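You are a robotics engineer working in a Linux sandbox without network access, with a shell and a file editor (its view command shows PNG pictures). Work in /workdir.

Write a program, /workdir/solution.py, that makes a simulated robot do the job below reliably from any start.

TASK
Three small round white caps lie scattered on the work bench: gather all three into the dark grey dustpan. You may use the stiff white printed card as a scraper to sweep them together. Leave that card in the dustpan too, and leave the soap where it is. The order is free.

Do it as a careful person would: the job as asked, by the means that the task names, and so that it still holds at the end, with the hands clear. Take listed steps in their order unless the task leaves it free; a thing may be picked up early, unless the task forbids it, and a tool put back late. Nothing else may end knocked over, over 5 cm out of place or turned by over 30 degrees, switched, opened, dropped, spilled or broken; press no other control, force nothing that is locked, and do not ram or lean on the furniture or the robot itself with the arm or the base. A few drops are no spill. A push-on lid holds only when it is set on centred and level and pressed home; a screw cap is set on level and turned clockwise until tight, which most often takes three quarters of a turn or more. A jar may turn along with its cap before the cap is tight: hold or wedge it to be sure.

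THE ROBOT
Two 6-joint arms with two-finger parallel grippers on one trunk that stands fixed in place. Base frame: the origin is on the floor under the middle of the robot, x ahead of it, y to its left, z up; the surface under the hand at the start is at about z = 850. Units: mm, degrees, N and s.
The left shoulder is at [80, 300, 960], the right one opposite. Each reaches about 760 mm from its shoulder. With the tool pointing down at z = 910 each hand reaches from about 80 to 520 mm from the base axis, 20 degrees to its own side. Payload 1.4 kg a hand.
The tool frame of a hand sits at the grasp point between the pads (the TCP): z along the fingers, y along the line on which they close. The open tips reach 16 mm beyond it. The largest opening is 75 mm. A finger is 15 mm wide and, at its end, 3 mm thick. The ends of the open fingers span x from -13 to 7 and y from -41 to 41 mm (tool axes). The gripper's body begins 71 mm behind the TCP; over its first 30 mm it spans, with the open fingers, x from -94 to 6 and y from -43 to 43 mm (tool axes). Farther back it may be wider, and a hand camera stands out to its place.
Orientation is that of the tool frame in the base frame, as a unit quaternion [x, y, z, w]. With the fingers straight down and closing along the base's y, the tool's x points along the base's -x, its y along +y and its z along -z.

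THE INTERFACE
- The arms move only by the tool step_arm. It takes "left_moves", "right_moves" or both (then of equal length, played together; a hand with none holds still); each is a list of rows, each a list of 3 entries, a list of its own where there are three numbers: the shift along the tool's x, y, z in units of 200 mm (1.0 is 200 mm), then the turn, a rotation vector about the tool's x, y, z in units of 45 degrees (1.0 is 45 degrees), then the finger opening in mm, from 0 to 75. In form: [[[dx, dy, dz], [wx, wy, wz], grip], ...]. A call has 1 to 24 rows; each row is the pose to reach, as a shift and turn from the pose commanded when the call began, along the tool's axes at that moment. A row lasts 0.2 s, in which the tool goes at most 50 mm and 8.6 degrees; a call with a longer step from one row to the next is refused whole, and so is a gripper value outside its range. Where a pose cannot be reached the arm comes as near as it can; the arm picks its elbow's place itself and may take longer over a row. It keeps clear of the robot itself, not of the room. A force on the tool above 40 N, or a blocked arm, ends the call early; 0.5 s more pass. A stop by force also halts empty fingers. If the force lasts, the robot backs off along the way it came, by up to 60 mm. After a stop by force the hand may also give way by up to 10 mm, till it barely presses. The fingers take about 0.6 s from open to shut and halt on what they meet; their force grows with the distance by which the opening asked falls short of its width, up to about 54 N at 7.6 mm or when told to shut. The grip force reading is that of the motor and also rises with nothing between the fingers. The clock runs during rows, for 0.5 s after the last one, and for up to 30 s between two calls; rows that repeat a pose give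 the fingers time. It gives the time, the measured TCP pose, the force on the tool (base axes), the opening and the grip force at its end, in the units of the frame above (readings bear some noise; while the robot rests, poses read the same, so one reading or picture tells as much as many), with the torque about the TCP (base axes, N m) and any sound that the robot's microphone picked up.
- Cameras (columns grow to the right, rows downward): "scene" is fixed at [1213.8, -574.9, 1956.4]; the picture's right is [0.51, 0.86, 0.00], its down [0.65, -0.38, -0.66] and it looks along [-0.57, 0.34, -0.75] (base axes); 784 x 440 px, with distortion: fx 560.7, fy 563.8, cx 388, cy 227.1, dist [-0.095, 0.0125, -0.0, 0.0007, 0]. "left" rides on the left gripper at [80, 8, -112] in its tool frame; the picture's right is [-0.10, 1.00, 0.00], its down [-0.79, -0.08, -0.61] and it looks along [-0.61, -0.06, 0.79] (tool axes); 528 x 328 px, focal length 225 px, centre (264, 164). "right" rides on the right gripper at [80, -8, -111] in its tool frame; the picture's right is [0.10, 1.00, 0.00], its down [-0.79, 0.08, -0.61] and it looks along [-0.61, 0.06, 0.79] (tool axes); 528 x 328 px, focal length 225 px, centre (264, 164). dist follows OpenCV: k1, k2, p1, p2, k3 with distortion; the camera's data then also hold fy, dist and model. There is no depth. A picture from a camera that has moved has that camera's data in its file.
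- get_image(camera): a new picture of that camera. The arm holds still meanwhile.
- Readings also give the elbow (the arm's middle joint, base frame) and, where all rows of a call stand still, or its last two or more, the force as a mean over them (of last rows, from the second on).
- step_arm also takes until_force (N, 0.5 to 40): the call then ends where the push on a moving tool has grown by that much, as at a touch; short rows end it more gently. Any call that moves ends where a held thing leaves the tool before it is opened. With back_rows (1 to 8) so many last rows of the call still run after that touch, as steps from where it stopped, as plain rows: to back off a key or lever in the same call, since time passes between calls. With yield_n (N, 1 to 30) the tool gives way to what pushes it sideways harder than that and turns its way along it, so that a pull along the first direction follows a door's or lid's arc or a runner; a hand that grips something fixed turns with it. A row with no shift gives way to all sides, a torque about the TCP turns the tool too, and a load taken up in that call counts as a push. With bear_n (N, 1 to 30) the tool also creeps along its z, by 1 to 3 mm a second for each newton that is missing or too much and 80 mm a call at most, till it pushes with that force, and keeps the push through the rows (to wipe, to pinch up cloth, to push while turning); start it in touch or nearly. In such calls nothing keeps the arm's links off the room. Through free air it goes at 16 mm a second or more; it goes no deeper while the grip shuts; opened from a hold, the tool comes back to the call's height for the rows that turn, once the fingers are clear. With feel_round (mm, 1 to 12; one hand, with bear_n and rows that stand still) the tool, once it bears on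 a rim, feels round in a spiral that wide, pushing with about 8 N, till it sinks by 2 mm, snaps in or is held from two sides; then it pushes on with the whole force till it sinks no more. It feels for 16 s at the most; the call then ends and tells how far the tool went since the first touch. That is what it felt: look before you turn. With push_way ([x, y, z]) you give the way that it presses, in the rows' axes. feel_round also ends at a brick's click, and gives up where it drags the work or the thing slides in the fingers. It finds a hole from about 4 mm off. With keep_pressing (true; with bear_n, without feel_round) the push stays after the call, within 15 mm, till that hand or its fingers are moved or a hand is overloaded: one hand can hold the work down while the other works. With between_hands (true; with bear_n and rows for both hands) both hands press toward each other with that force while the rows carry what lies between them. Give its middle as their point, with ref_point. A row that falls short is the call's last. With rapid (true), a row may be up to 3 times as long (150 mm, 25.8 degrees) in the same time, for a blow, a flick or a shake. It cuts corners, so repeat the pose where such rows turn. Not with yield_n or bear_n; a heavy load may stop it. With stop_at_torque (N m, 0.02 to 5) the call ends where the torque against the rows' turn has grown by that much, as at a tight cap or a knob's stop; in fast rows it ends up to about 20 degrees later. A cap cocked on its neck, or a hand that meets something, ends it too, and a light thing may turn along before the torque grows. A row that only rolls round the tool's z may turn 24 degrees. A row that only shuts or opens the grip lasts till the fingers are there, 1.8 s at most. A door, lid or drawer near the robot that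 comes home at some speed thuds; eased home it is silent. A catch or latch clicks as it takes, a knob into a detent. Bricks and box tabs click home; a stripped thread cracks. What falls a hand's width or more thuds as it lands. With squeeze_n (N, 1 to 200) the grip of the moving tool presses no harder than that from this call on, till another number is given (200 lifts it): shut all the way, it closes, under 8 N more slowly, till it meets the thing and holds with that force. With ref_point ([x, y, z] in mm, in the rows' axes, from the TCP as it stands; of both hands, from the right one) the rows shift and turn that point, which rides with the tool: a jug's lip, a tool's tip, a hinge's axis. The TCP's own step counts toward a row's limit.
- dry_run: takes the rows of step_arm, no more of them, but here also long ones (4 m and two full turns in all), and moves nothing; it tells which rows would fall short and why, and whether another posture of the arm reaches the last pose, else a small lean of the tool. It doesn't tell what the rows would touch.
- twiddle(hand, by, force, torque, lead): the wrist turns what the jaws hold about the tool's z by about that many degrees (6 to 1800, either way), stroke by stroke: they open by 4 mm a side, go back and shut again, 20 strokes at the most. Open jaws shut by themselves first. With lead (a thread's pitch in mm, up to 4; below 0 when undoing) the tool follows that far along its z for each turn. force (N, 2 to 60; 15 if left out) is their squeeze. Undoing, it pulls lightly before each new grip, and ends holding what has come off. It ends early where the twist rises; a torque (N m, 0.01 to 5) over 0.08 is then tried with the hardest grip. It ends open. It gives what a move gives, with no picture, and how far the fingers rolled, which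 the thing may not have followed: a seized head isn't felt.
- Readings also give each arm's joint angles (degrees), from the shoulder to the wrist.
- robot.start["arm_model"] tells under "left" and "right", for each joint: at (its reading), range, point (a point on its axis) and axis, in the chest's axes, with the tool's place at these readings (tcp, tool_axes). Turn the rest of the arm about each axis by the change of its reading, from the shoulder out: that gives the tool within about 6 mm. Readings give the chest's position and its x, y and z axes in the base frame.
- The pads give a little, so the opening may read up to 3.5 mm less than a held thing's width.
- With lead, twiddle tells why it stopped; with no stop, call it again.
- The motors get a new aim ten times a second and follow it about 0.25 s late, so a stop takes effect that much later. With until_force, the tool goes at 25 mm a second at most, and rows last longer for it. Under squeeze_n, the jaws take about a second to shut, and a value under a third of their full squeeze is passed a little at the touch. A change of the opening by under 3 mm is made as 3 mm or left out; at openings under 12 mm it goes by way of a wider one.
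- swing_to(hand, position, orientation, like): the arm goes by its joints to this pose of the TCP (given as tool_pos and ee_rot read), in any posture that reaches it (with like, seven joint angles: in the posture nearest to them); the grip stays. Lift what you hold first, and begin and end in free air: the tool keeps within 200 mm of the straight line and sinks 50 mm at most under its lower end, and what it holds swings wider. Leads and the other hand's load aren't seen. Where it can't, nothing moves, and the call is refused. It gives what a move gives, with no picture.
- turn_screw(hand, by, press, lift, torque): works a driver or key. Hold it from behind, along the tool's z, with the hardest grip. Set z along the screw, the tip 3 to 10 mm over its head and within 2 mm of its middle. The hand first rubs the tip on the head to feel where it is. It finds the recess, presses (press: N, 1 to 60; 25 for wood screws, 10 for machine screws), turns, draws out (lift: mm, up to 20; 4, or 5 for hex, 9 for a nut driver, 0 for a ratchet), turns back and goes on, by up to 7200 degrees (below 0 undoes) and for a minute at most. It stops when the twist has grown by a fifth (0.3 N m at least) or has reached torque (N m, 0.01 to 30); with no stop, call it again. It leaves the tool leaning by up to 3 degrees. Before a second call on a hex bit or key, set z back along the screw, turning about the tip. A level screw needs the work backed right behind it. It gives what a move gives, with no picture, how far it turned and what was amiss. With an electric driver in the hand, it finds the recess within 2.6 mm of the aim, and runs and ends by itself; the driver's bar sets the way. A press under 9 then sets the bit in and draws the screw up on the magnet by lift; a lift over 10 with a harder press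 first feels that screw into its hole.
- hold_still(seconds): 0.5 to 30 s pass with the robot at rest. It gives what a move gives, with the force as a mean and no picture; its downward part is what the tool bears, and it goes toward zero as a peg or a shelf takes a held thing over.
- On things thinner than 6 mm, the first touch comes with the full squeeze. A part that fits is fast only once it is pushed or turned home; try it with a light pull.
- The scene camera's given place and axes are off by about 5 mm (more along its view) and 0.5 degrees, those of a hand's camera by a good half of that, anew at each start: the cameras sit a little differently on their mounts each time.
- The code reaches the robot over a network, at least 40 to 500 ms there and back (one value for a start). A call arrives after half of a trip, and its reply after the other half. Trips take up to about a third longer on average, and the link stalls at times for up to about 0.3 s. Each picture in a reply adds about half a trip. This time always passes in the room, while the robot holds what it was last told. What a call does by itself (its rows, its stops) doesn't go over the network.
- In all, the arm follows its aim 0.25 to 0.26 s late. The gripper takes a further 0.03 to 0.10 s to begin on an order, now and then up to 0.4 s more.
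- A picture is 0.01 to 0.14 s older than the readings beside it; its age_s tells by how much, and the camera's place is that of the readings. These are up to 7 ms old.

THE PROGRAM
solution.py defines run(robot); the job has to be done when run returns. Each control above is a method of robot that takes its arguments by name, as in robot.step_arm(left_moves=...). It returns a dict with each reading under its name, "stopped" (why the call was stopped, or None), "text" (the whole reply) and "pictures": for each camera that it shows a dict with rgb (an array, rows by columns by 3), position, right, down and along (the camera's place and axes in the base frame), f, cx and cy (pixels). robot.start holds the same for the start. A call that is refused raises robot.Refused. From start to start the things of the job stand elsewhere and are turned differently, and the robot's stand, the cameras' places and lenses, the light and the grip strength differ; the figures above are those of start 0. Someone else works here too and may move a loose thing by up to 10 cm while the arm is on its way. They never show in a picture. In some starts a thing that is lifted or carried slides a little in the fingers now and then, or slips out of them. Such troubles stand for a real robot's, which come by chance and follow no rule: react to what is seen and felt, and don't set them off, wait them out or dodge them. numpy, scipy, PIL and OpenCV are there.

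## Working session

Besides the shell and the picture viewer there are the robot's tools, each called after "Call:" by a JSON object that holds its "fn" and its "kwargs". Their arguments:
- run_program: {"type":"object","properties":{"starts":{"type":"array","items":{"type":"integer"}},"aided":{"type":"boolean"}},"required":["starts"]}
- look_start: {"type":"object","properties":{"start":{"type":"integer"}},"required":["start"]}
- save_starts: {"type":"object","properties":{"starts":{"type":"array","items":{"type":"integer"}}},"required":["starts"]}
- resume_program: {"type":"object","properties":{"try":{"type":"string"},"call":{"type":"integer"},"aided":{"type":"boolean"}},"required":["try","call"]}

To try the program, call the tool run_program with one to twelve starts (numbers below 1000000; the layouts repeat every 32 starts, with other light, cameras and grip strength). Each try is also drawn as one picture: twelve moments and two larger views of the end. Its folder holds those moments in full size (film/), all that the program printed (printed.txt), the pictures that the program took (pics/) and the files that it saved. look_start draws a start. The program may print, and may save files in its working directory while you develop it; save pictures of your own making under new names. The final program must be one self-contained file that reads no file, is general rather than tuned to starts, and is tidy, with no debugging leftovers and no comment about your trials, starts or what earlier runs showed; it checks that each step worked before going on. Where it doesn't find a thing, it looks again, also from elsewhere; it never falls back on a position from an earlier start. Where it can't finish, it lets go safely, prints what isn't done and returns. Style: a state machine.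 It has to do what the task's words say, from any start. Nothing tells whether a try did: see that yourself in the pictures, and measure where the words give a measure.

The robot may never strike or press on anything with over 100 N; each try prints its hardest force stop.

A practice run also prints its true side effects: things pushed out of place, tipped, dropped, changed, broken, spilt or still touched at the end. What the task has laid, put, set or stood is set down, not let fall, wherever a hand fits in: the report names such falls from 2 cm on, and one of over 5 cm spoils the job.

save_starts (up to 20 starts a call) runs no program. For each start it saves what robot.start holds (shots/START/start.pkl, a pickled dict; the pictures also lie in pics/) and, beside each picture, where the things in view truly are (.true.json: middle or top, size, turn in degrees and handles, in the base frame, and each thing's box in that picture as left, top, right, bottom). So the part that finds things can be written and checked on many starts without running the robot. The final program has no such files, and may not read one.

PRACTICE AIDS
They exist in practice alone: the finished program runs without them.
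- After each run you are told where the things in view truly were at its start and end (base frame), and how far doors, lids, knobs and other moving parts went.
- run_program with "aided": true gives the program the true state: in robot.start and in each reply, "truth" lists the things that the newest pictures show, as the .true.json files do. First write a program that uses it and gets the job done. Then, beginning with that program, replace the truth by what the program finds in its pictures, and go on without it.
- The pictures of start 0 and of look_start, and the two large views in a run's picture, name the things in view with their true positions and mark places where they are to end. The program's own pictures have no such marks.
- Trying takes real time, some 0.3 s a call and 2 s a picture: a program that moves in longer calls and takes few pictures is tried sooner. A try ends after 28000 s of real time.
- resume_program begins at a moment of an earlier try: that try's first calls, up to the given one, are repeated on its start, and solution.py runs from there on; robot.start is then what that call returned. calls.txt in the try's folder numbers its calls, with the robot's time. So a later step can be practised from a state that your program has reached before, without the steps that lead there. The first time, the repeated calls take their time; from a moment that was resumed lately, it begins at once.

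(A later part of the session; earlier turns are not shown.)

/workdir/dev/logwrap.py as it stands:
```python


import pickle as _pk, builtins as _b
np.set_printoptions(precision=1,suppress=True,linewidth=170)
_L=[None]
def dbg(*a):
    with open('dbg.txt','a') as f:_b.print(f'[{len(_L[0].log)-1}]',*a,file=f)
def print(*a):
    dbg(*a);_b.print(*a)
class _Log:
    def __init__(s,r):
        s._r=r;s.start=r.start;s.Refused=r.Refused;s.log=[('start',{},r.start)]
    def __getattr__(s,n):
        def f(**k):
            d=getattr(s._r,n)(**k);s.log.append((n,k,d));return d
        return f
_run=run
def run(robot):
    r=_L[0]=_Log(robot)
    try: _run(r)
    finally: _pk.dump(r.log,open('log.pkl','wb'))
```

View /workdir/runs/018_start59/film.png

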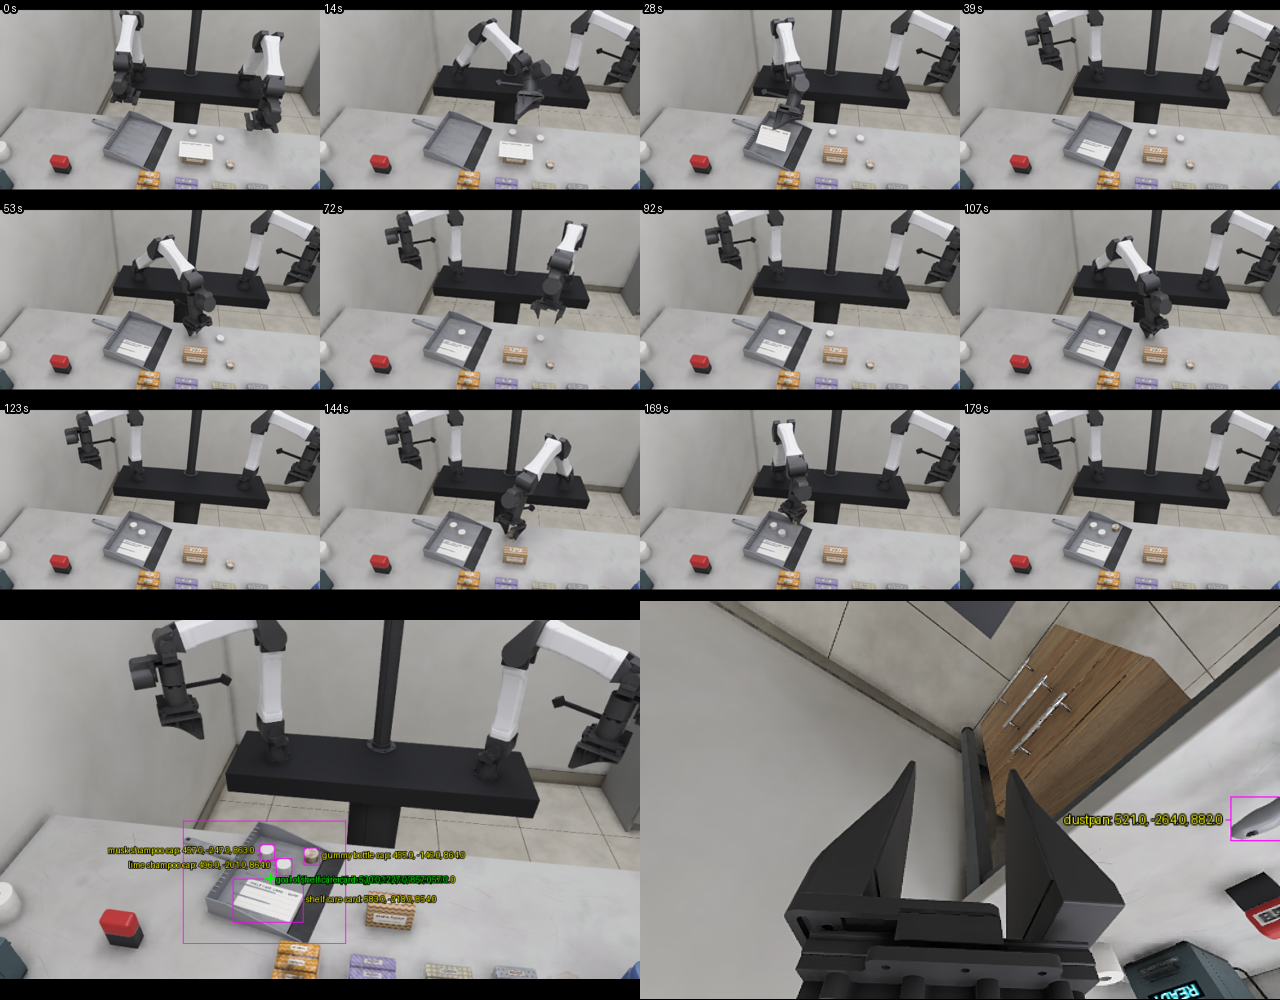

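```bash
cd /workdir/dev; ls; cat build.sh; wc -l p*.py logwrap.py; cat p0_head.py p1_vision.py
```

```text
attic
build.sh
common.py
crops.py
ed.py
ev.py
exp2.py
fake.py
faults.py
fb.sh
fingerfit.py
hands.py
kin.py
lib0.py
logwrap.py
mont.py
p0_head.py
p1_vision.py
p2_find.py
p3_arm.py
p4_job.py
pandata.pkl
prog.py
rect.py
scenes.py
show.py
st.py
t1.py
t10.py
t11.py
t12.py
t13.py
t14.py
t2.py
t3.py
t4.py
t5.py
t6.py
t7.py
t8.py
t9.py
truecam.py
#!/bin/bash
cd /workdir/dev; cat p0_head.py p1_vision.py p2_find.py p3_arm.py p4_job.py > prog.py
if [ "$1" = final ]; then cp prog.py ../solution.py; else cat prog.py logwrap.py > ../solution.py; fi
python3 -m py_compile ../solution.py && rm -rf ../__pycache__
   219 p0_head.py
   136 p1_vision.py
   188 p2_find.py
   374 p3_arm.py
   432 p4_job.py
  1349 prog.py
    21 logwrap.py
  2719 total
"""Puts three caps and the card into the dustpan.

The scene camera finds the things and the hand cameras guide each grasp. The right hand pinches the card by its faces
where it overhangs the soap and lays it in the pan. Caps go in one by one; those beyond the right arm's reach are first
brought nearer by the left hand. Units: mm and degrees, in the base frame.
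"""
import itertools

import cv2
import numpy as np
from scipy.optimize import least_squares
from scipy.spatial import cKDTree
from scipy.spatial.transform import Rotation

BENCH = 850.0
CAPS = 3
CAP_R, CAP_H = 16.5, 20.0
CARD_HALF = np.array([63.5, 38.0])
SOAP_HALF, SOAP_H = np.array([45.0, 18.5]), 64.0
# The dustpan's frame: origin on the bench under the middle of its floor, x toward the lip.
PAN_HANDLE, PAN_BACK, PAN_SLOPE, PAN_LIP, PAN_FRONT = -211.5, -84.0, -43.0, 86.0, 131.5
PAN_SIDE, PAN_WALL, PAN_FLOOR = 121.0, 44.0, 4.0
WORK_MIDDLE, WORK_HALF = np.array([490.0, -60.0, BENCH]), np.array([270.0, 560.0])
UP = np.array([0.0, 0.0, 1.0])


class Interrupted(Exception):
    """A step did not go as planned."""


# ---------------------------------------------------------------- geometry

def turn(vector):
    return Rotation.from_rotvec(vector).as_matrix()


def yawed(degrees):
    return turn(np.radians(degrees) * UP)


def rotation_vector(matrix):
    return Rotation.from_matrix(matrix).as_rotvec()


def nearest_rotation(matrix):
    u, _, vt = np.linalg.svd(np.asarray(matrix, float))
    return u @ vt


def wrapped(degrees):
    return (degrees + 180) % 360 - 180


def apart(a, b):
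    """Level distance."""
    return np.linalg.norm((np.asarray(a) - b)[..., :2], axis=-1)


def grid(centre, half, step):
    """Level grid of points round centre."""
    x, y = (np.arange(-int(h / step), int(h / step) + 1) * step for h in np.broadcast_to(half, 2))
    return np.stack([*np.meshgrid(x, y, indexing="ij"), np.zeros((len(x), len(y)))], -1) + centre


def ring(radius, count, z=0.0):
    angle = np.arange(count) * 2 * np.pi / count
    return np.stack([radius * np.cos(angle), radius * np.sin(angle), np.full(count, z)], -1)


class Pose:
    def __init__(self, p, R=np.eye(3)):
        self.p, self.R = np.array(p, float), np.array(R, float)

    def to_world(self, points):
        return np.asarray(points) @ self.R.T + self.p

    def to_local(self, points):
        return (np.asarray(points) - self.p) @ self.R

    def __matmul__(self, other):
        return Pose(self.to_world(other.p), self.R @ other.R)

    def inverse(self):
        return Pose(-self.p @ self.R, self.R.T)

    def shifted(self, by):
        return Pose(self.p + by, self.R)

    def backed(self, distance):
        """The pose drawn back along its own z."""
        return self.shifted(-distance * self.R[:, 2])

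    @property
    def yaw(self):
        return np.degrees(np.arctan2(self.R[1, 0], self.R[0, 0]))


def tool_axes(heading, tilt, roll=0.0):
    """Axes of a tool that leans by `tilt` from straight down toward `heading` and is rolled about its fingers."""
    return Rotation.from_euler("ZYZ", [heading, 180 - tilt, roll], degrees=True).as_matrix()


def trace(poses, step, degrees=6.0):
    """Poses along the straight lines through `poses`, without the first."""
    out = []
    for a, b in zip(poses, poses[1:]):
        spin = rotation_vector(a.R.T @ b.R)
        n = max(1, int(np.ceil(max(np.linalg.norm(b.p - a.p) / step, np.degrees(np.linalg.norm(spin)) / degrees))))
        out += [Pose(a.p + (b.p - a.p) * i / n, a.R @ turn(spin * i / n)) for i in range(1, n + 1)]
    return out


# ---------------------------------------------------------------- shapes: each solid is given by its 2 x 2 x 2 corners

def frustum(low, high):
    """Solid between two rectangles (x range, y range, z)."""
    return np.array([[[(x, y, z) for y in ys] for x in xs] for xs, ys, z in (low, high)], float)


def box(xs, ys, zs):
    return frustum((xs, ys, zs[0]), (xs, ys, zs[1]))


def surface(solids, step=9.0):
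    """Points on the faces of the solids."""
    out = []
    for solid in solids:
        for axis in range(3):
            a, b = np.moveaxis(solid, axis, 0)
            share = np.linspace(0, 1, int(np.linalg.norm(b - a, axis=-1).max() / step + 0.7) + 1)
            solid = np.moveaxis(a + share[:, None, None, None] * (b - a), 0, axis)
        outer = np.ones(solid.shape[:3], bool)
        outer[1:-1, 1:-1, 1:-1] = False
        out.append(solid[outer])
    return np.vstack(out)


def finger_solids(opening):
    cuts = [((-3, 6), 2, 16), ((-17, 6), 5, 0), ((-25, 6), 7, -13), ((-52, 6), 24, -53), ((-62, 6), 24, -71)]
    solids = []
    for side in (1, -1):
        levels = [(xs, (side * opening / 2, side * (opening / 2 + thick)), z) for xs, thick, z in cuts]
        solids += [frustum(a, b) for a, b in zip(levels, levels[1:])]
    return solids


PALM = [box((-60, 7), (-42, 42), (-71, -60)), box((-94, 6), (-43, 43), (-101, -71))]
WRIST = [box((-80, -8), (-36, 36), (-240, -101)), box((-8, 62), (-10, 10), (-135, -110)),
         box((62, 98), (-22, 22), (-132, -96))]
CAP_SOLID = box((-CAP_R, CAP_R), (-CAP_R, CAP_R), (0, CAP_H))
CARD_SOLID = box((-CARD_HALF[0], CARD_HALF[0]), (-CARD_HALF[1], CARD_HALF[1]), (0, 0))
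SOAP_SOLID = box((-SOAP_HALF[0], SOAP_HALF[0]), (-SOAP_HALF[1], SOAP_HALF[1]), (-SOAP_H, 0))
PAN_SOLIDS = [box((PAN_BACK, PAN_BACK), (-PAN_SIDE, PAN_SIDE), (0, PAN_WALL)),
              box((PAN_BACK, PAN_BACK + 13), (-PAN_SIDE, PAN_SIDE), (PAN_WALL, PAN_WALL)),
              box((PAN_HANDLE, PAN_BACK), (-13, 13), (24, 64))] + [
    frustum(((PAN_BACK, PAN_FRONT), (y, y), 0), ((PAN_BACK, PAN_SLOPE), (y, y), PAN_WALL)) for y in (PAN_SIDE, -PAN_SIDE)]
PAN_HULL = box((PAN_BACK, PAN_FRONT), (-PAN_SIDE, PAN_SIDE), (0, PAN_WALL))
CARD_CORNERS = CARD_SOLID[0].reshape(4, 3)[[0, 1, 3, 2]]


# ---------------------------------------------------------------- outlines: edges (start, end, sign)
# Sign 1: brighter on the left as seen, -1: on the right, 0: either.

def outline(edges, step):
    """Points, tangents and signs along the edges."""
    points, tangents, signs = [], [], []
    for a, b, sign in edges:
        a, b = np.array(a, float), np.array(b, float)
        length = np.linalg.norm(b - a)
        n = max(2, round(length / step))
        points.append(a + np.outer((np.arange(n) + 0.5) / n, b - a))
        tangents.append(np.tile((b - a) / length, (n, 1)))
        signs.append(np.full(n, sign))
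    return np.vstack(points), np.vstack(tangents), np.concatenate(signs)


def placed(model, pose):
    points, tangents, signs = model
    return pose.to_world(points), tangents @ pose.R.T, signs


def chain(corners, sign):
    return [(a, b, sign) for a, b in zip(corners, corners[1:])]


def rectangle(x0, x1, y0, y1, z, sign):
    return chain([(x0, y0, z), (x1, y0, z), (x1, y1, z), (x0, y1, z), (x0, y0, z)], sign)


def finger_edges(opening):
    profile = [(6, 23, -51), (6, 7, -12), (6, 1.6, 16.3), (-2.6, 0, 15.8), (-17, 0, 1), (-38.4, 0, -34)]
    return [edge for side in (1, -1)
            for edge in chain([(x, side * (opening / 2 + y), z) for x, y, z in profile], -side)]


CARD_EDGES = rectangle(-CARD_HALF[0], CARD_HALF[0], -CARD_HALF[1], CARD_HALF[1], 0, 1)
PAN_EDGES = rectangle(PAN_LIP, PAN_FRONT, -PAN_SIDE, PAN_SIDE, 1.5, -1) + chain(
    [(PAN_FRONT, PAN_SIDE, 0), (PAN_SLOPE, PAN_SIDE, PAN_WALL), (PAN_BACK, PAN_SIDE, PAN_WALL),
     (PAN_BACK, -PAN_SIDE, PAN_WALL), (PAN_SLOPE, -PAN_SIDE, PAN_WALL), (PAN_FRONT, -PAN_SIDE, 0)], 0)


def cap_outline(feet, eye, count, up=UP):
    """Outlines of caps that stand on `feet`, seen from `eye`: top rim, near half of the foot and both sides."""
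    feet = np.asarray(feet)[..., None, :]
    toward = eye - feet
    toward = toward - (toward @ up)[..., None] * up
    distance = np.linalg.norm(toward, axis=-1, keepdims=True)
    toward = toward / distance
    side = np.cross(up, toward)
    rim = (np.arange(count) + 0.5) * 2 * np.pi / count
    foot = np.linspace(-1.1, 1.1, count // 3)
    wall = np.linspace(0.25, 0.7, count // 8) * CAP_H
    limb = np.arccos(min(0.9, CAP_R / distance.mean()))
    angle = np.r_[rim, foot, np.full(len(wall), limb), np.full(len(wall), -limb)][:, None]
    height = np.r_[np.full(count, CAP_H - 0.4), 0 * foot, wall, wall][:, None]
    points = feet + CAP_R * (np.cos(angle) * toward + np.sin(angle) * side) + height * up
    tangents = np.cos(angle) * side - np.sin(angle) * toward
    tangents[..., count + len(foot):, :] = up
    return points, tangents, np.r_[np.cos(rim) > 0.2, np.zeros(len(angle) - count)]


# ---------------------------------------------------------------- seeing

class View:
    """A picture with its camera: projects points and measures how well outlines lie on its edges."""

    def __init__(self, picture, shift=np.zeros(3), blur=0.7):
        self.picture, self.shift = picture, shift
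        axes = nearest_rotation([picture[k] for k in ("right", "down", "along")]).T
        self.camera = Pose(picture["position"] + shift, axes)
        self.focal = np.array([picture["f"], picture.get("fy", picture["f"])])
        self.centre = np.array([picture["cx"], picture["cy"]]) - 0.5
        self.lens = picture.get("dist")
        self.colour = cv2.GaussianBlur(np.log(picture["rgb"][..., :3].astype(np.float32) + 15), (0, 0), blur)
        self.grey = self.colour.mean(2)
        self.gradient = np.dstack([cv2.Sobel(self.grey, -1, *d) for d in ((1, 0), (0, 1))]) / 8
        steep = np.linalg.norm(self.gradient, axis=2)
        self.noise = 0.006 + 1.5 * np.percentile(steep, 30)
        self.plain = (cv2.blur(steep, (3, 3)) < 2 * self.noise).astype(np.float32)
        self.open = np.zeros(self.grey.shape, np.float32)
        self.open[2:-2, 2:-2] = 1

    def blurred(self, blur):
        view = View(self.picture, self.shift, blur)
        view.open = self.open
        return view

    def shifted(self, by):
        view = View(self.picture, self.shift + by)
        view.open = self.open
        return view

    def project(self, points):
        local = self.camera.to_local(points)
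        xy = np.clip(local[..., :2] / np.maximum(local[..., 2:], 1e-3), -1.5, 1.5)
        if self.lens is not None:
            k1, k2, p1, p2, k3 = self.lens
            x, y = xy[..., 0], xy[..., 1]
            r = x * x + y * y
            gain = 1 + r * (k1 + r * (k2 + r * k3))
            xy = np.stack([x * gain + 2 * p1 * x * y + p2 * (r + 2 * x * x),
                           y * gain + p1 * (r + 2 * y * y) + 2 * p2 * x * y], -1)
        return xy * self.focal + self.centre

    @staticmethod
    def sample(image, pixels):
        flat = pixels.reshape(-1, 2).astype(np.float32)
        rows = np.resize(flat, (len(flat) // 256 + 1, 256, 2))
        values = cv2.remap(image, rows, None, cv2.INTER_LINEAR, borderMode=cv2.BORDER_CONSTANT)
        return values.reshape(-1, *image.shape[2:])[:len(flat)].reshape(pixels.shape[:-1] + image.shape[2:])

    def at(self, image, points):
        return self.sample(image, self.project(points))

    def wipe(self, image, solids, margin):
        """Sets an image to zero where the solids show, and `margin` pixels round them."""
        for solid in solids:
            hull = cv2.convexHull(np.round(self.project(solid.reshape(-1, 3))).astype(np.int32))
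            cv2.fillConvexPoly(image, hull, 0)
            cv2.polylines(image, [hull], True, 0, 2 * margin + 1)

    def normals(self, points, tangents):
        pixels = self.project(points)
        along = self.project(points + tangents) - pixels
        along /= np.linalg.norm(along, axis=-1, keepdims=True) + 1e-9
        return pixels, np.stack([along[..., 1], -along[..., 0]], -1)

    def agreement(self, points, tangents, signs):
        """How well (-1 to 1) each point of an outline lies on an edge, and whether it is in view."""
        pixels, normal = self.normals(points, tangents)
        gradient = self.sample(self.gradient, pixels)
        across, power = (gradient * normal).sum(-1), (gradient * gradient).sum(-1)
        agree = np.where(signs == 0, across ** 2, np.maximum(across * signs, 0) ** 2)
        return (agree - (power - across ** 2)) / (power + self.noise ** 2), self.sample(self.open, pixels)

    def match(self, points, tangents, signs, least=0.7):
        """Mean agreement of outlines; less where under `least` of one is in view."""
        agree, seen = self.agreement(points, tangents, signs)
        return (agree * seen).sum(-1) / np.maximum(seen.sum(-1), least * len(signs))

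    def refine(self, model, spread, reaches):
        """Parameters, within about `spread` of zero, at which model(parameters) lies best on the edges."""
        spread = np.array(spread, float)
        x = np.zeros(len(spread))
        for reach in reaches:
            points, tangents, signs = model(x)
            pixels, normal = self.normals(points, tangents)
            steps = np.arange(-reach, reach + 0.1, 0.25)
            line = pixels[:, None] + steps[:, None] * normal[:, None]
            seen = self.sample(self.open, line)
            across = (self.sample(self.gradient, line) * normal[:, None]).sum(-1) * seen
            strength = np.where(signs[:, None] == 0, np.abs(across), across * signs[:, None])
            strength = cv2.GaussianBlur(strength.astype(np.float32), (5, 1), 0)
            best = (strength * np.exp(-0.25 * (steps / reach) ** 2)).argmax(1)
            rows = np.arange(len(best))
            peak = np.maximum(strength[rows, best], 0)
            weight = peak / np.hypot(peak, 2 * self.noise) * (best > 0) * (best < len(steps) - 1)
            weight *= seen[:, len(steps) // 2] > 0.9
            edge, scale = line[rows, best], 0.4 * reach

            def misfit(y):
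                error = ((self.project(model(y)[0]) - edge) * normal).sum(1) / scale
                return np.r_[weight * error / (1 + error ** 2) ** 0.35, y / spread]

            x = least_squares(misfit, x, x_scale=spread, max_nfev=10).x
        return x

    def fit(self, edges, pose, spread, reaches, spacing=6.0, least=0.7):
        """Score and pose of an outline, refined within `spread` (mm along and degrees about the base axes)."""
        model = outline(edges, spacing)

        def moved(x):
            return Pose(pose.p + x[:3], turn(np.radians(x[3:])) @ pose.R)

        best = moved(self.refine(lambda x: placed(model, moved(x)), spread, reaches))
        return self.match(*placed(model, best), least), best


def peaks(score, spacing, count):
    """Indices of the highest separate peaks."""
    score = score.copy()
    for _ in range(count):
        index = np.unravel_index(score.argmax(), score.shape)
        if score[index] == -np.inf:
            return
        yield index
        score[tuple(slice(max(0, i - spacing), i + spacing + 1) for i in index)] = -np.inf


def ranked(fits):
    return sorted(fits, key=lambda fit: -fit[0])


def best_of(fits):
    return max(fits, key=lambda fit: fit[0], default=(-1.0, None))
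```

```bash
cd /workdir/dev; cat p2_find.py
```

```text
def bench_look(view):
    """Brightness of the bench top in a view, and the pixels that show it bare."""
    places = grid([540, 0, BENCH], (140, 450), 10).reshape(-1, 3)
    smooth = cv2.GaussianBlur(view.colour, (0, 0), 1.0)
    brightness = smooth.mean(2)
    tint = smooth - brightness[..., None]
    usable = places[view.at(view.plain * view.open, places) > 0.9]
    if len(usable) < 20:
        return np.median(brightness), 0 * view.open
    levels = view.at(brightness, usable)
    level = np.percentile(levels, 65, method="nearest")
    own_tint = np.median(view.at(tint, usable[np.abs(levels - level) < 0.15]), 0)
    alike = (np.linalg.norm(tint - own_tint, axis=2) < 0.045) & (brightness > level - 0.4) & (brightness < level + 0.16)
    return level, alike * view.plain * view.open


def cap_likeness(view, foot, count, up=UP):
    """How like a cap a place looks: by its outline, by plain ground round it and by a top that is not dark."""
    round_it = foot + np.vstack([ring(34, 24, 8), ring(42, 24, 8)])
    round_it = round_it[view.at(view.open, round_it) > 0.9]
    if len(round_it) < 8:
        return -1.0
    top = view.at(view.grey, foot + ring(9, 8, CAP_H)).mean()
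    dark = np.median(view.at(view.grey, round_it)) - top
    plain = view.at(view.plain, round_it).mean()
    return view.match(*cap_outline(foot, view.camera.p, count, up)) - 0.6 * max(0, 0.6 - plain) - max(0, dark - 0.15)


def find_caps(view, centre, half, count=8):
    """Scores and feet of what may be caps on the level of `centre`, best first."""
    feet = grid(centre, half, 2.5)
    score = np.array([view.match(*cap_outline(row, view.camera.p, 20)) for row in feet])
    found = [(cap_likeness(view, feet[index], 20), feet[index]) for index in peaks(score, 9, 3 * count)]
    return ranked(found)[:count]


def fit_cap(view, foot):
    """Score and foot of a cap near `foot` in a close view, where its size tells its distance."""
    def axis(x):
        return turn(np.radians([x[3], x[4], 0])) @ UP

    x = view.refine(lambda x: cap_outline(foot + x[:3], view.camera.p, 64, axis(x)), (8, 8, 8, 2, 2), (4, 2.5, 1.5, 1.5))
    return cap_likeness(view, foot + x[:3], 64, axis(x)), foot + x[:3]


def find_cap_close(view, foot, half, depth):
    """Score and foot of the best cap within `half` sideways and `depth` in height of `foot`."""
    soft = view.blurred(1.3)
    guesses = [found for level in range(-(depth // 7), depth // 7 + 1)
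               for found in find_caps(soft, foot + 7 * level * UP, half, 1)]
    score, found = best_of(fit_cap(view, guess) for _, guess in ranked(guesses)[:3])
    return score, at_height(view, found, np.clip(found[2], foot[2] - depth, foot[2] + depth))


def at_height(view, foot, z):
    """Where a cap that shows at `foot` stands if its foot is at height z."""
    ray = foot + CAP_H * UP - view.camera.p
    return foot + ray / ray[2] * (z - foot[2])


def find_patches(view, centre, half, size, contrast, limit, count):
    """Level poses of rectangles of half-size `size` that differ by `contrast` from all their rims and pass `limit`."""
    step, rim = 4.0, 14.0
    places = grid(centre, half, step)
    grey, seen = view.at(view.grey, places), view.at(view.open, places)
    local = grid([0, 0, 0], np.hypot(*size) + rim + 8, step)

    def mean(part):
        kernel = (part / part.sum()).astype(np.float32)
        share = cv2.filter2D(seen, -1, kernel, borderType=cv2.BORDER_CONSTANT)
        return cv2.filter2D(grey * seen, -1, kernel, borderType=cv2.BORDER_CONSTANT) / (share + 1e-3), share

    yaws, scores = np.arange(0, 180, 5), []
    for yaw in yaws:
        x, y, _ = np.moveaxis(local @ yawed(yaw), -1, 0)
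        inner, share = mean((np.abs(x) < size[0] - 2) & (np.abs(y) < size[1] - 2))
        steps = []
        for a, b, la, lb in ((x, y, *size), (-x, y, *size), (y, x, *size[::-1]), (-y, x, *size[::-1])):
            outer, part = mean((a > la + 2) & (a < la + rim) & (np.abs(b) < lb))
            steps.append(np.where(part > 0.3, np.tanh((inner - outer) / contrast), 0.3))
        score = np.mean(steps, 0) + 0.5 * np.min(steps, 0) + np.minimum((inner - limit) / contrast, 0)
        scores.append(np.where(share > 0.35, score, -np.inf))
    scores = np.array(scores)
    return [Pose(places[i, j], yawed(yaws[scores[:, i, j].argmax()])) for i, j in peaks(scores.max(0), 6, count)]


LEVEL = (30, 30, 0.3, 0.05, 0.05, 10)


def best_poses(view, edges, poses, spacing, count):
    """(score, pose) of those poses, `spacing` apart in the list, at which an outline lies best on the edges."""
    model = outline(edges, 10)
    points, tangents, _ = zip(*(placed(model, pose) for pose in poses))
    score = view.match(np.array(points), np.array(tangents), model[2], 0.6)
    return [(score[index], poses[index[0]]) for index in peaks(score, spacing, count)]


def find_card(view, centre, half):
    """Score and pose of the card on the level of `centre`: a patch brighter than the bench."""
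    soft, guesses = view.blurred(1.2), []
    for patch in find_patches(view, centre, half, CARD_HALF, 0.12, bench_look(view)[0] + 0.08, 4):
        poses = [patch @ Pose(shift, yawed(skew)) for skew in range(-24, 25, 6) for shift in grid(0, 16, 4).reshape(-1, 3)]
        guesses += best_poses(soft, CARD_EDGES, poses, 0, 1)
    return best_of(view.fit(CARD_EDGES, guess, LEVEL, (3, 2, 1.5)) for _, guess in guesses)


def soap_shows(view, card):
    """Whether something stands where the soap box would be under the card."""
    shown = view.open.copy()
    view.wipe(shown, [card.to_world(CARD_SOLID)], 2)
    points = card.to_world(surface([SOAP_SOLID * (0.85, 0.7, 0.9)], 5))
    points = points[view.at(shown, points) > 0.9]
    return len(points) < 10 or view.at(bench_look(view)[1], points).mean() < 0.3


def pan_likeness(view, pose):
    """How like the dustpan a pose looks: by its outline, and by a grey floor behind the lip and bench before it."""
    def brightness(x):
        points = pose.to_world(grid([x, 0, 0], (12, 100), 6).reshape(-1, 3))
        points = points[view.at(view.open, points) > 0.9]
        return np.median(view.at(view.grey, points)) if len(points) > 20 else np.nan

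    step = np.nan_to_num(brightness(PAN_FRONT + 25) - brightness(PAN_LIP - 25))
    return view.match(*placed(outline(PAN_EDGES, 10), pose), 0.6) + np.clip(step, -0.15, 0.15)


def find_pan(view, centre, half):
    """Score and pose of the dustpan. Its dark lip may run on into other dark things, so it is slid along each find."""
    size = np.array([(PAN_FRONT - PAN_LIP) / 2, PAN_SIDE])
    soft, guesses = view.blurred(1.5), []
    for lip in find_patches(view, centre, half, size, -0.5, bench_look(view)[0] - 0.7, 6):
        for yaw in (0, 180):
            poses = [lip @ Pose([0, slide, 0], yawed(yaw + skew)) @ Pose([shift - (PAN_FRONT + PAN_LIP) / 2, 0, 0])
                     for slide in range(-120, 121, 8) for skew in (-3, 0, 3) for shift in (-6, 0, 6)]
            guesses += best_poses(soft, PAN_EDGES, poses, 27, 2)
    fits = [view.fit(PAN_EDGES, guess, LEVEL, (3, 2, 1.5), 10)[1] for _, guess in ranked(guesses)[:6]]
    return best_of((pan_likeness(view, pose), pose) for pose in fits if pose.p[0] > WORK_MIDDLE[0] - WORK_HALF[0])


def share_kept(edges, pose, before, now):
    """Share of an outline that still shows where it did in an earlier view of that camera; NaN where it is hidden."""
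    model = placed(outline(edges, 5), pose)
    (agreed, was_seen), (agrees, is_seen) = before.agreement(*model), now.agreement(*model)
    usable = (agreed > 0.5) & (was_seen * is_seen > 0.9)
    return np.mean(agrees[usable] > 0.3) if usable.sum() > 0.2 * len(usable) else np.nan


def soap_edges(eye):
    """Edges of the soap box under the card, in the card's frame, that show from `eye`."""
    x, y = SOAP_HALF
    feet = np.array([(-x, -y, -SOAP_H), (x, -y, -SOAP_H), (x, y, -SOAP_H), (-x, y, -SOAP_H)])
    shown = [np.cross(feet[(i + 1) % 4] - feet[i], eye - feet[i])[2] < 0 for i in range(4)]
    edges = []
    for i, foot in enumerate(feet):
        if shown[i]:
            edges.append((foot, feet[(i + 1) % 4], -1))
        if shown[i] != shown[i - 1]:
            reach = np.min((CARD_HALF - SOAP_HALF) / np.maximum(np.abs(eye - foot)[:2], 1e-6))
            top = SOAP_H - 4 - 1.5 * reach * max(eye[2], 0)
            if top > 12:
                edges.append((foot, foot + top * UP, 1 if shown[i] else -1))
    return edges


def find_card_close(view, card, half):
    """Score and pose of the card on the soap box within `half` of `card`, in a hand's view."""
    card_model = outline(CARD_EDGES, 4)
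    soap_model = outline(soap_edges(card.to_local(view.camera.p)), 4)

    def model(pose, slip=np.zeros(3)):
        parts = placed(card_model, pose), placed(soap_model, pose @ Pose([slip[0], slip[1], 0], yawed(slip[2])))
        return [np.concatenate(both) for both in zip(*parts)]

    steps = np.arange(-half, half + 0.1, 4.0)
    shifts = np.stack(np.meshgrid(steps, steps, steps[np.abs(steps) <= 20], indexing="ij"), -1)
    points, tangents, signs = (part[::3] for part in model(card))
    soft = view.blurred(2.5)
    score = np.array([soft.match(points + plane[..., None, :], tangents, signs) for plane in shifts])
    fits = []
    for index in peaks(score, 2, 4):
        def moved(x):
            return Pose(card.p + shifts[index] + x[:3], turn(np.radians(x[3:6])) @ card.R)

        x = view.refine(lambda x: model(moved(x), x[6:]), (8, 8, 8, 3, 3, 3, 1, 1, 1), (8, 5, 3, 1.5, 1.5))
        fits.append((view.match(*model(moved(x), x[6:])), moved(x)))
    return best_of(fits)
```

```bash
cd /workdir/dev; cat p3_arm.py; cat logwrap.py
```

```text
# ---------------------------------------------------------------- moving

class Arm:
    """One arm: its kinematics, its camera, its last readings and the pose that it was last told."""

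    def __init__(self, robot, side):
        self.robot, self.side = robot, side
        model = robot.start["arm_model"][side]
        chest = Pose(robot.start["chest position"], np.array(robot.start["chest axes"]).T)
        self.used = [i for i, (low, high) in enumerate(model["range"]) if high > low]
        self.rest = np.radians(model["at"])[self.used]
        self.limits = np.radians(model["range"])[self.used] + np.radians([4, -4])
        self.limits[2, 0] = np.radians(30)
        self.pivots = chest.to_world(np.array(model["point"])[self.used])
        self.axes = np.array(model["axis"])[self.used] @ chest.R.T
        self.rest_pose = Pose(chest.to_world(model["tcp"]), chest.R @ nearest_rotation(model["tool_axes"]).T)
        self.read(robot.start)
        self.aim, self.grip = self.pose, float(np.clip(self.width, 0, 75))
        self.camera = self.pose.inverse() @ View(robot.start["pictures"][side]).camera
        self.mount_error = np.zeros(3)
        # What this arm reads at a place, less what the scene camera tells of it.
        self.offset = np.zeros(3)
        outward = np.sign(self.pivots[0, 1]) * 60
        self.home = Pose([*(self.pivots[0] + 210 * yawed(outward)[:, 0])[:2], BENCH + 150], tool_axes(outward, 0))

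    def read(self, reply):
        self.pose = Pose(reply[self.side + "_tool_pos"], Rotation.from_quat(reply[self.side + "_ee_rot"]).as_matrix())
        self.joints = np.radians(reply[self.side + "_joint angles"])[self.used]
        self.width = reply[self.side + "_gripper_width"]

    def forward(self, joints):
        """Tool pose, joint pivots and joint axes at these angles."""
        R, t, pivots, axes = np.eye(3), np.zeros(3), [], []
        for pivot, axis, Q in zip(self.pivots, self.axes, turn(self.axes * (joints - self.rest)[:, None])):
            pivots.append(R @ pivot + t)
            axes.append(R @ axis)
            R, t = R @ Q, R @ (pivot - Q @ pivot) + t
        return Pose(R @ self.rest_pose.p + t, R @ self.rest_pose.R), np.array(pivots), np.array(axes)

    def solve(self, pose, joints=None):
        """Joint angles for a pose, or None where it is out of reach."""
        joints = self.rest if joints is None else joints
        for _ in range(25):
            now, pivots, axes = self.forward(joints)
            error = np.r_[pose.p - now.p, 200 * rotation_vector(pose.R @ now.R.T)]
            if np.linalg.norm(error) < 0.2:
                return joints
            J = np.vstack([np.cross(axes, now.p - pivots).T, 200 * axes.T])
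            step = np.linalg.solve(J.T @ J + 100 * np.eye(6), J.T @ error)
            joints = np.clip(joints + step * min(1, 0.5 / np.abs(step).max()), *self.limits.T)
        return None

    def reaches(self, poses):
        joints = self.rest
        for pose in poses:
            joints = self.solve(pose.shifted(self.offset), joints)
            if joints is None:
                return False
        return True

    def heading_to(self, point):
        x, y = (point - self.pivots[0])[:2]
        return np.degrees(np.arctan2(y, x))

    def solids(self):
        """The whole arm, roughly."""
        pivots = self.forward(self.joints)[1]
        cube = box((-40, 40), (-40, 40), (-40, 40))
        links = [np.stack([cube + a, cube + b]) for a, b in zip(pivots, pivots[1:])]
        return links + [self.pose.to_world(s) - self.offset for s in finger_solids(self.width) + PALM + WRIST]

    def picture(self):
        picture = self.robot.get_image(camera=self.side)["pictures"][self.side]
        view = View(picture, self.pose.R @ self.mount_error)
        self.pose = view.camera.shifted(-view.shift) @ self.camera.inverse()
        return view

    def look(self):
        view = self.picture()
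        view.wipe(view.open, [self.pose.to_world(s) for s in finger_solids(self.width) + PALM], 2)
        return view

    def calibrate(self):
        """Finds how the camera sits on its mount from where the fingers show."""
        score, fingers = self.picture().fit(finger_edges(self.width), self.pose, (4, 4, 4, 0.05, 0.05, 0.05),
                                            (12, 6, 3, 1.5), 3)
        if score > 0.6:
            self.mount_error = self.mount_error - self.pose.to_local(fingers.p)

    def swing(self, pose):
        """Goes by the joints; both ends have to lie well above the things."""
        joints = self.solve(pose)
        if joints is None:
            raise Interrupted("a pose is out of reach")
        like = np.zeros(len(self.robot.start["arm_model"][self.side]["at"]))
        like[self.used] = np.degrees(joints)
        try:
            self.finish(self.robot.swing_to(hand=self.side, position=pose.p.tolist(), like=like.tolist(),
                                            orientation=Rotation.from_matrix(pose.R).as_quat().tolist()), pose)
        except self.robot.Refused:
            way = [self.forward(angles)[0] for angles in np.linspace(self.joints, joints, 6)[1:-1]]
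            self.move(*[via.shifted(max(0, BENCH + 130 - via.p[2]) * UP) for via in way], pose, step=40)

    def play(self, rows, **options):
        """Runs (pose, opening) rows."""
        for first in range(0, len(rows), 24):
            part = rows[first:first + 24]
            moves = [[(self.aim.to_local(pose.p) / 200).tolist(),
                      (np.degrees(rotation_vector(self.aim.R.T @ pose.R)) / 45).tolist(), float(grip)]
                     for pose, grip in part]
            self.grip = part[-1][1]
            self.finish(self.robot.step_arm(**{self.side + "_moves": moves}, **options), part[-1][0])

    def finish(self, reply, aim):
        self.read(reply)
        self.aim = self.pose if reply["stopped"] else aim
        if reply["stopped"]:
            raise Interrupted(reply["stopped"])

    def move(self, *poses, step=30.0, grip=None):
        path = trace([self.aim, *poses], step)
        self.play([(pose, self.grip if grip is None else grip) for pose in path + path[-1:]])

    def reach(self, pose, step, run_up=0.0):
        """Brings the reading to `pose`: the soft joints trail, so the command leads by as much as they do now.

        Their friction swallows small corrections; a run-up lets the tool come from the same side again."""
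        aim = pose.shifted(np.clip(self.aim.p - self.pose.p, -18, 18))
        self.move(*[aim.backed(run_up)] * (run_up > 0), aim, step=step)

    def shifts_offset(self, seen, known):
        """Takes the offset from a thing that both cameras saw; tells whether it changed by much."""
        before, self.offset = self.offset, seen - known
        return apart(before, self.offset) > 20

    def set_grip(self, *openings, **options):
        self.play([(self.aim, opening) for opening in openings], **options)

    def aloft(self, pose):
        """A pose above `pose` from which to swing: drawn in and leaned out as far as the reach needs."""
        up = pose.shifted(max(0, BENCH + 150 - pose.p[2]) * UP)
        outward = yawed(self.heading_to(up.p))
        options = (Pose(up.p - inward * outward[:, 0], turn(-np.radians(lean) * outward[:, 1]) @ up.R)
                   for inward in (0, 25, 50, 80) for lean in (0, 10, 20))
        return next((option for option in options if self.solve(option) is not None), up)

    def go_over(self, pose, grip):
        self.rise()
        self.swing(self.aloft(pose))
        self.move(pose, grip=grip)

    def overlook(self, target):
        """A view of `target` from high above, in the scene camera's frame."""
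        heading = self.heading_to(target)
        target = target + self.offset - max(0, apart(target, self.pivots[0]) - 590) * yawed(heading)[:, 0]
        focus = self.camera.to_world([0, -125, 315])
        poses = [Pose(target - R @ focus, R) for R in (tool_axes(heading, tilt) for tilt in range(5, 35, 5))]
        self.rise()
        self.swing(next((pose for pose in poses if self.solve(pose) is not None), poses[-1]))
        self.set_grip(75, 75)
        return self.look().shifted(-self.offset)

    def rise(self):
        if self.aim.p[2] < BENCH + 145:
            clear = self.aim.shifted(max(0, BENCH + 110 - self.aim.p[2]) * UP)
            self.move(clear, self.aloft(clear))

    def park(self):
        if np.linalg.norm(self.aim.p - self.home.p) > 10:
            self.rise()
            self.swing(self.home)


# ---------------------------------------------------------------- planning, in the scene camera's frame

ROOMY = 25.0
CAP_IN_TOOL = np.array([-1.0, 0.0, 10.0])
CAP_OPEN, CAP_RELEASE, CAP_HOVER = 70.0, 50.0, 95.0
CARD_OPEN, CARD_RELEASE, CARD_TILT = 38.0, 60.0, 80.0
CARD_EDGE_IN_TOOL = 4.0


class Hand:
    """Points on a hand and its load, in the tool's frame."""

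    def __init__(self, opening, load=np.zeros((0, 3))):
        self.body = surface(PALM + WRIST, 11)
        self.points = np.vstack([self.body, surface(finger_solids(opening)), load])


class Obstacles:
    """Points to keep clear of, and tool poses at which something has gone wrong."""

    def __init__(self, points, snags):
        self.tree, self.snags = cKDTree(points), snags

    def snagged(self, poses):
        return sum(any(np.linalg.norm(pose.p - snag.p) < 25 and np.trace(pose.R.T @ snag.R) > 2.95 for pose in poses)
                   for snag in self.snags)

    def clearance(self, hand, poses):
        """Least gap between the hand and the things, or between its body and the bench, up to ROOMY."""
        points = np.vstack([pose.to_world(hand.points) for pose in poses])
        points = points[points[:, 2] < self.tree.maxes[2] + ROOMY]
        gap = self.tree.query(points, distance_upper_bound=ROOMY)[0].min(initial=ROOMY)
        return min(gap, min((hand.body @ pose.R[2]).min() + pose.p[2] for pose in poses) - BENCH)


def crowding(gap):
    """Cost of a gap."""
    return (ROOMY - min(gap, ROOMY)) ** 2 / 8


def cheapest(options, price):
    """The option of least cost. Each is (cost, ...); `price` gives what it costs on top, or infinity."""
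    best, least = None, np.inf
    for option in sorted(options, key=lambda option: option[0]):
        if option[0] >= least:
            break
        cost = option[0] + price(least - option[0], *option[1:])
        if cost < least:
            best, least = option[1:], cost
    return least, best


def posture_price(arm, obstacles, hand, poses, budget):
    cost = crowding(obstacles.clearance(hand, poses)) + 12 * obstacles.snagged(poses)
    return cost if cost < budget and arm.reaches(poses) else np.inf


def cap_grasp(foot, heading, tilt):
    R = tool_axes(heading, tilt)
    return Pose(foot + (CAP_H / 2 + 2.5) * UP - R @ CAP_IN_TOOL, R)


def plan_cap_pose(arm, obstacles, spots, tilt, opening):
    """Cost and (foot, heading) of the best way to hold a cap at one of the (cost, foot) spots with this tilt."""
    hand = Hand(opening)
    furthest = 470 + 4.2 * tilt

    def price(budget, foot, heading):
        pose = cap_grasp(foot, heading, tilt)
        return posture_price(arm, obstacles, hand, [pose.shifted(12 * pose.R[:, 2] * (1, 1, 0)), pose.backed(30),
                                                    pose.backed(CAP_HOVER), pose.shifted(35 * UP)], budget)

    return cheapest([(cost + 0.06 * abs(swivel), foot, arm.heading_to(foot) + swivel) for cost, foot in spots
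                     if apart(foot, arm.pivots[0]) < furthest for swivel in (0, 20, -20, 45, -45, 70, -70, 95, -95)], price)


def plan_cap(arm, obstacles, foot, spots):
    """Cost, heading and tilt for taking a cap so that it can be set down level at one of the spots."""
    def price(_, tilt):
        cost, take = plan_cap_pose(arm, obstacles, [(0, foot)], tilt, CAP_OPEN)
        headings[tilt] = take and take[1]
        return cost + plan_cap_pose(arm, obstacles, spots, tilt, CAP_RELEASE)[0] if take else np.inf

    headings = {}
    cost, best = cheapest([(0, 20), (1, 27), (2, 12), (3, 34), (7, 40), (14, 46)], price)
    return (cost, headings[best[0]], best[0]) if best else (np.inf, None, None)


def plan_route(arm, obstacles, hand, start, end, lifts, gates=()):
    """The lowest clear way from above start to above end, straight or by one turning point."""
    side = np.cross(UP, end.p - start.p) / max(apart(end.p, start.p), 1)
    vias = [(start.p + end.p) / 2 + d * side for d in (0, 35, -35, 70, -70)] + list(gates)

    def routes():
        for lift, via in itertools.product(lifts, vias):
            a, b = (Pose([*pose.p[:2], max(pose.p[2], end.p[2] + lift)], pose.R) for pose in (start, end))
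            share = apart(a.p, via) / max(apart(a.p, via) + apart(b.p, via), 1)
            spin = turn(share * rotation_vector(a.R.T @ b.R))
            yield lift, [a, Pose([*via[:2], a.p[2]], a.R @ spin), b]

    def price(budget, route):
        return posture_price(arm, obstacles, hand, trace(route, 25, 12), budget)

    route = cheapest([(0.2 * lift + 0.03 * (apart(r[0].p, r[1].p) + apart(r[1].p, r[2].p)), r)
                      for lift, r in routes()], price)[1]
    if route is None:
        raise Interrupted("no way to carry it")
    return route[0]


def card_grasp(card, edge, swivel, slide, roll):
    """Tool pose that has an edge of the card (0 to 3) between its open fingers, which close from above and below."""
    inward, sideways, _ = yawed(90 * edge).T
    R = tool_axes(90 * edge + swivel, CARD_TILT, roll)
    middle = sideways * slide * np.sign(roll) - inward * CARD_HALF[edge % 2]
    return card @ Pose(middle + 7 * UP - CARD_EDGE_IN_TOOL * R[:, 2], R)


def card_stations(grasp):
    """Where the hand looks at the card from: high up, and close in front of it."""
    across = np.cross(UP, grasp.R[:, 2])
    high = Pose(grasp.p, turn(np.radians(20) * across / np.linalg.norm(across)) @ grasp.R).backed(85).shifted(15 * UP)
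    return high, grasp.shifted(-45 * grasp.R[:, 2] * (1, 1, 0) + 4 * UP)


def pinched(card):
    """How a card with this pose in the tool will sit once the fingers have turned it into their plane."""
    normal = card.R[:, 2]
    R = turn(np.cross(normal, [0, np.sign(normal[1]), 0]))
    return Pose(R @ card.p * (1, 0, 1), R @ card.R)


def plan_card_grasp(arm, obstacles, card):
    hand = Hand(CARD_OPEN)

    def price(budget, *how):
        grasp = card_grasp(card, *how)
        return posture_price(arm, obstacles, hand, [*card_stations(grasp), grasp, grasp.shifted(50 * UP)], budget)

    how = cheapest([(6 * (edge % 2 == 0) + 0.2 * abs(swivel) + 0.1 * abs(slide - 6) + 2 * (roll < 0),
                     edge, swivel, slide, roll)
                    for edge, swivel, slide, roll in itertools.product(range(4), (0, 15, -15), (6, -12, 22), (90, -90))
                    if abs(wrapped(card.yaw + 90 * edge + swivel - arm.heading_to(card.p))) < 80], price)[1]
    if how is None:
        raise Interrupted("the card is out of reach")
    return how


def plan_card_rest(arm, obstacles, pan, caps, held, roll):
    """Tool pose at which the far edge of the card, which is `held` so in the tool, touches the pan's floor."""
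    corners = held.to_world(CARD_CORNERS)
    far = corners[np.argsort(-corners[:, 2])[:2]].mean(0)
    hand = Hand(CARD_RELEASE)
    options = []
    for heading in pan.yaw + np.arange(0, 360, 15):
        swivel = abs(wrapped(heading - arm.heading_to(pan.p)))
        if swivel > 80:
            continue
        level = tool_axes(heading, 90, roll)
        for middle in pan.to_world(grid([5, 0, PAN_FLOOR], (24, 60), 12).reshape(-1, 3)):
            flat = pan.to_local(middle + (corners - held.p) @ level.T)
            margin = min(flat[:, 0].min() - PAN_BACK, PAN_LIP + 22 - flat[:, 0].max(), PAN_SIDE - np.abs(flat[:, 1]).max())
            if margin < 10:
                continue
            beyond = (middle - pan.p) @ yawed(arm.heading_to(pan.p))[:, 0]
            cost = 2 * crowding(margin - 5) + 0.04 * swivel - 0.12 * beyond + 20 * sum(
                (np.abs(Pose(middle, level @ held.R).to_local(foot)[:2]) < CARD_HALF + CAP_R).all() for foot in caps)
            for tilt in (54, 47, 40):
                R = tool_axes(heading, tilt, roll)
                p = middle + level @ (far - held.p) - R @ far
                options.append((cost + 0.25 * (54 - tilt), Pose([*p[:2], middle[2] - (corners @ R[2]).min()], R)))

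    def price(budget, pose):
        return posture_price(arm, obstacles, hand, [pose.shifted(-8 * UP), pose.backed(35), pose.shifted(60 * UP)], budget)

    rest = cheapest(options, price)[1]
    if rest is None:
        raise Interrupted("no place for the card in the pan is within reach")
    return rest[0]


class Survey:
    """What the bench holds beside the known things, from a view of the scene camera.

    The bench is taken to begin at x = `front`. `free` tells how far each of `places` is from anything."""

    def __init__(self, view, known, front):
        self.places = grid(WORK_MIDDLE, WORK_HALF + (70, 150), 6)
        column = self.places[..., 0] > front
        busy = cv2.morphologyEx(view.open - bench_look(view)[1], cv2.MORPH_OPEN, np.ones((4, 4)))
        plain = (view.at(view.open - busy, self.places) > 0.5).astype(np.uint8)
        self.free = 6 * cv2.distanceTransform(plain, cv2.DIST_L2, 5) * column
        view.wipe(busy, known, 4)
        busy = cv2.morphologyEx(busy, cv2.MORPH_OPEN, np.ones((5, 5)))
        points = []
        for z in np.arange(0, SOAP_H + 1, 8):
            column &= view.at(busy, self.places + z * UP) > 0.5
            points.append(self.places[column] + z * UP)
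        self.clutter = np.vstack(points)


import pickle as _pk, builtins as _b
np.set_printoptions(precision=1,suppress=True,linewidth=170)
_L=[None]
def dbg(*a):
    with open('dbg.txt','a') as f:_b.print(f'[{len(_L[0].log)-1}]',*a,file=f)
def print(*a):
    dbg(*a);_b.print(*a)
class _Log:
    def __init__(s,r):
        s._r=r;s.start=r.start;s.Refused=r.Refused;s.log=[('start',{},r.start)]
    def __getattr__(s,n):
        def f(**k):
            d=getattr(s._r,n)(**k);s.log.append((n,k,d));return d
        return f
_run=run
def run(robot):
    r=_L[0]=_Log(robot)
    try: _run(r)
    finally: _pk.dump(r.log,open('log.pkl','wb'))
```

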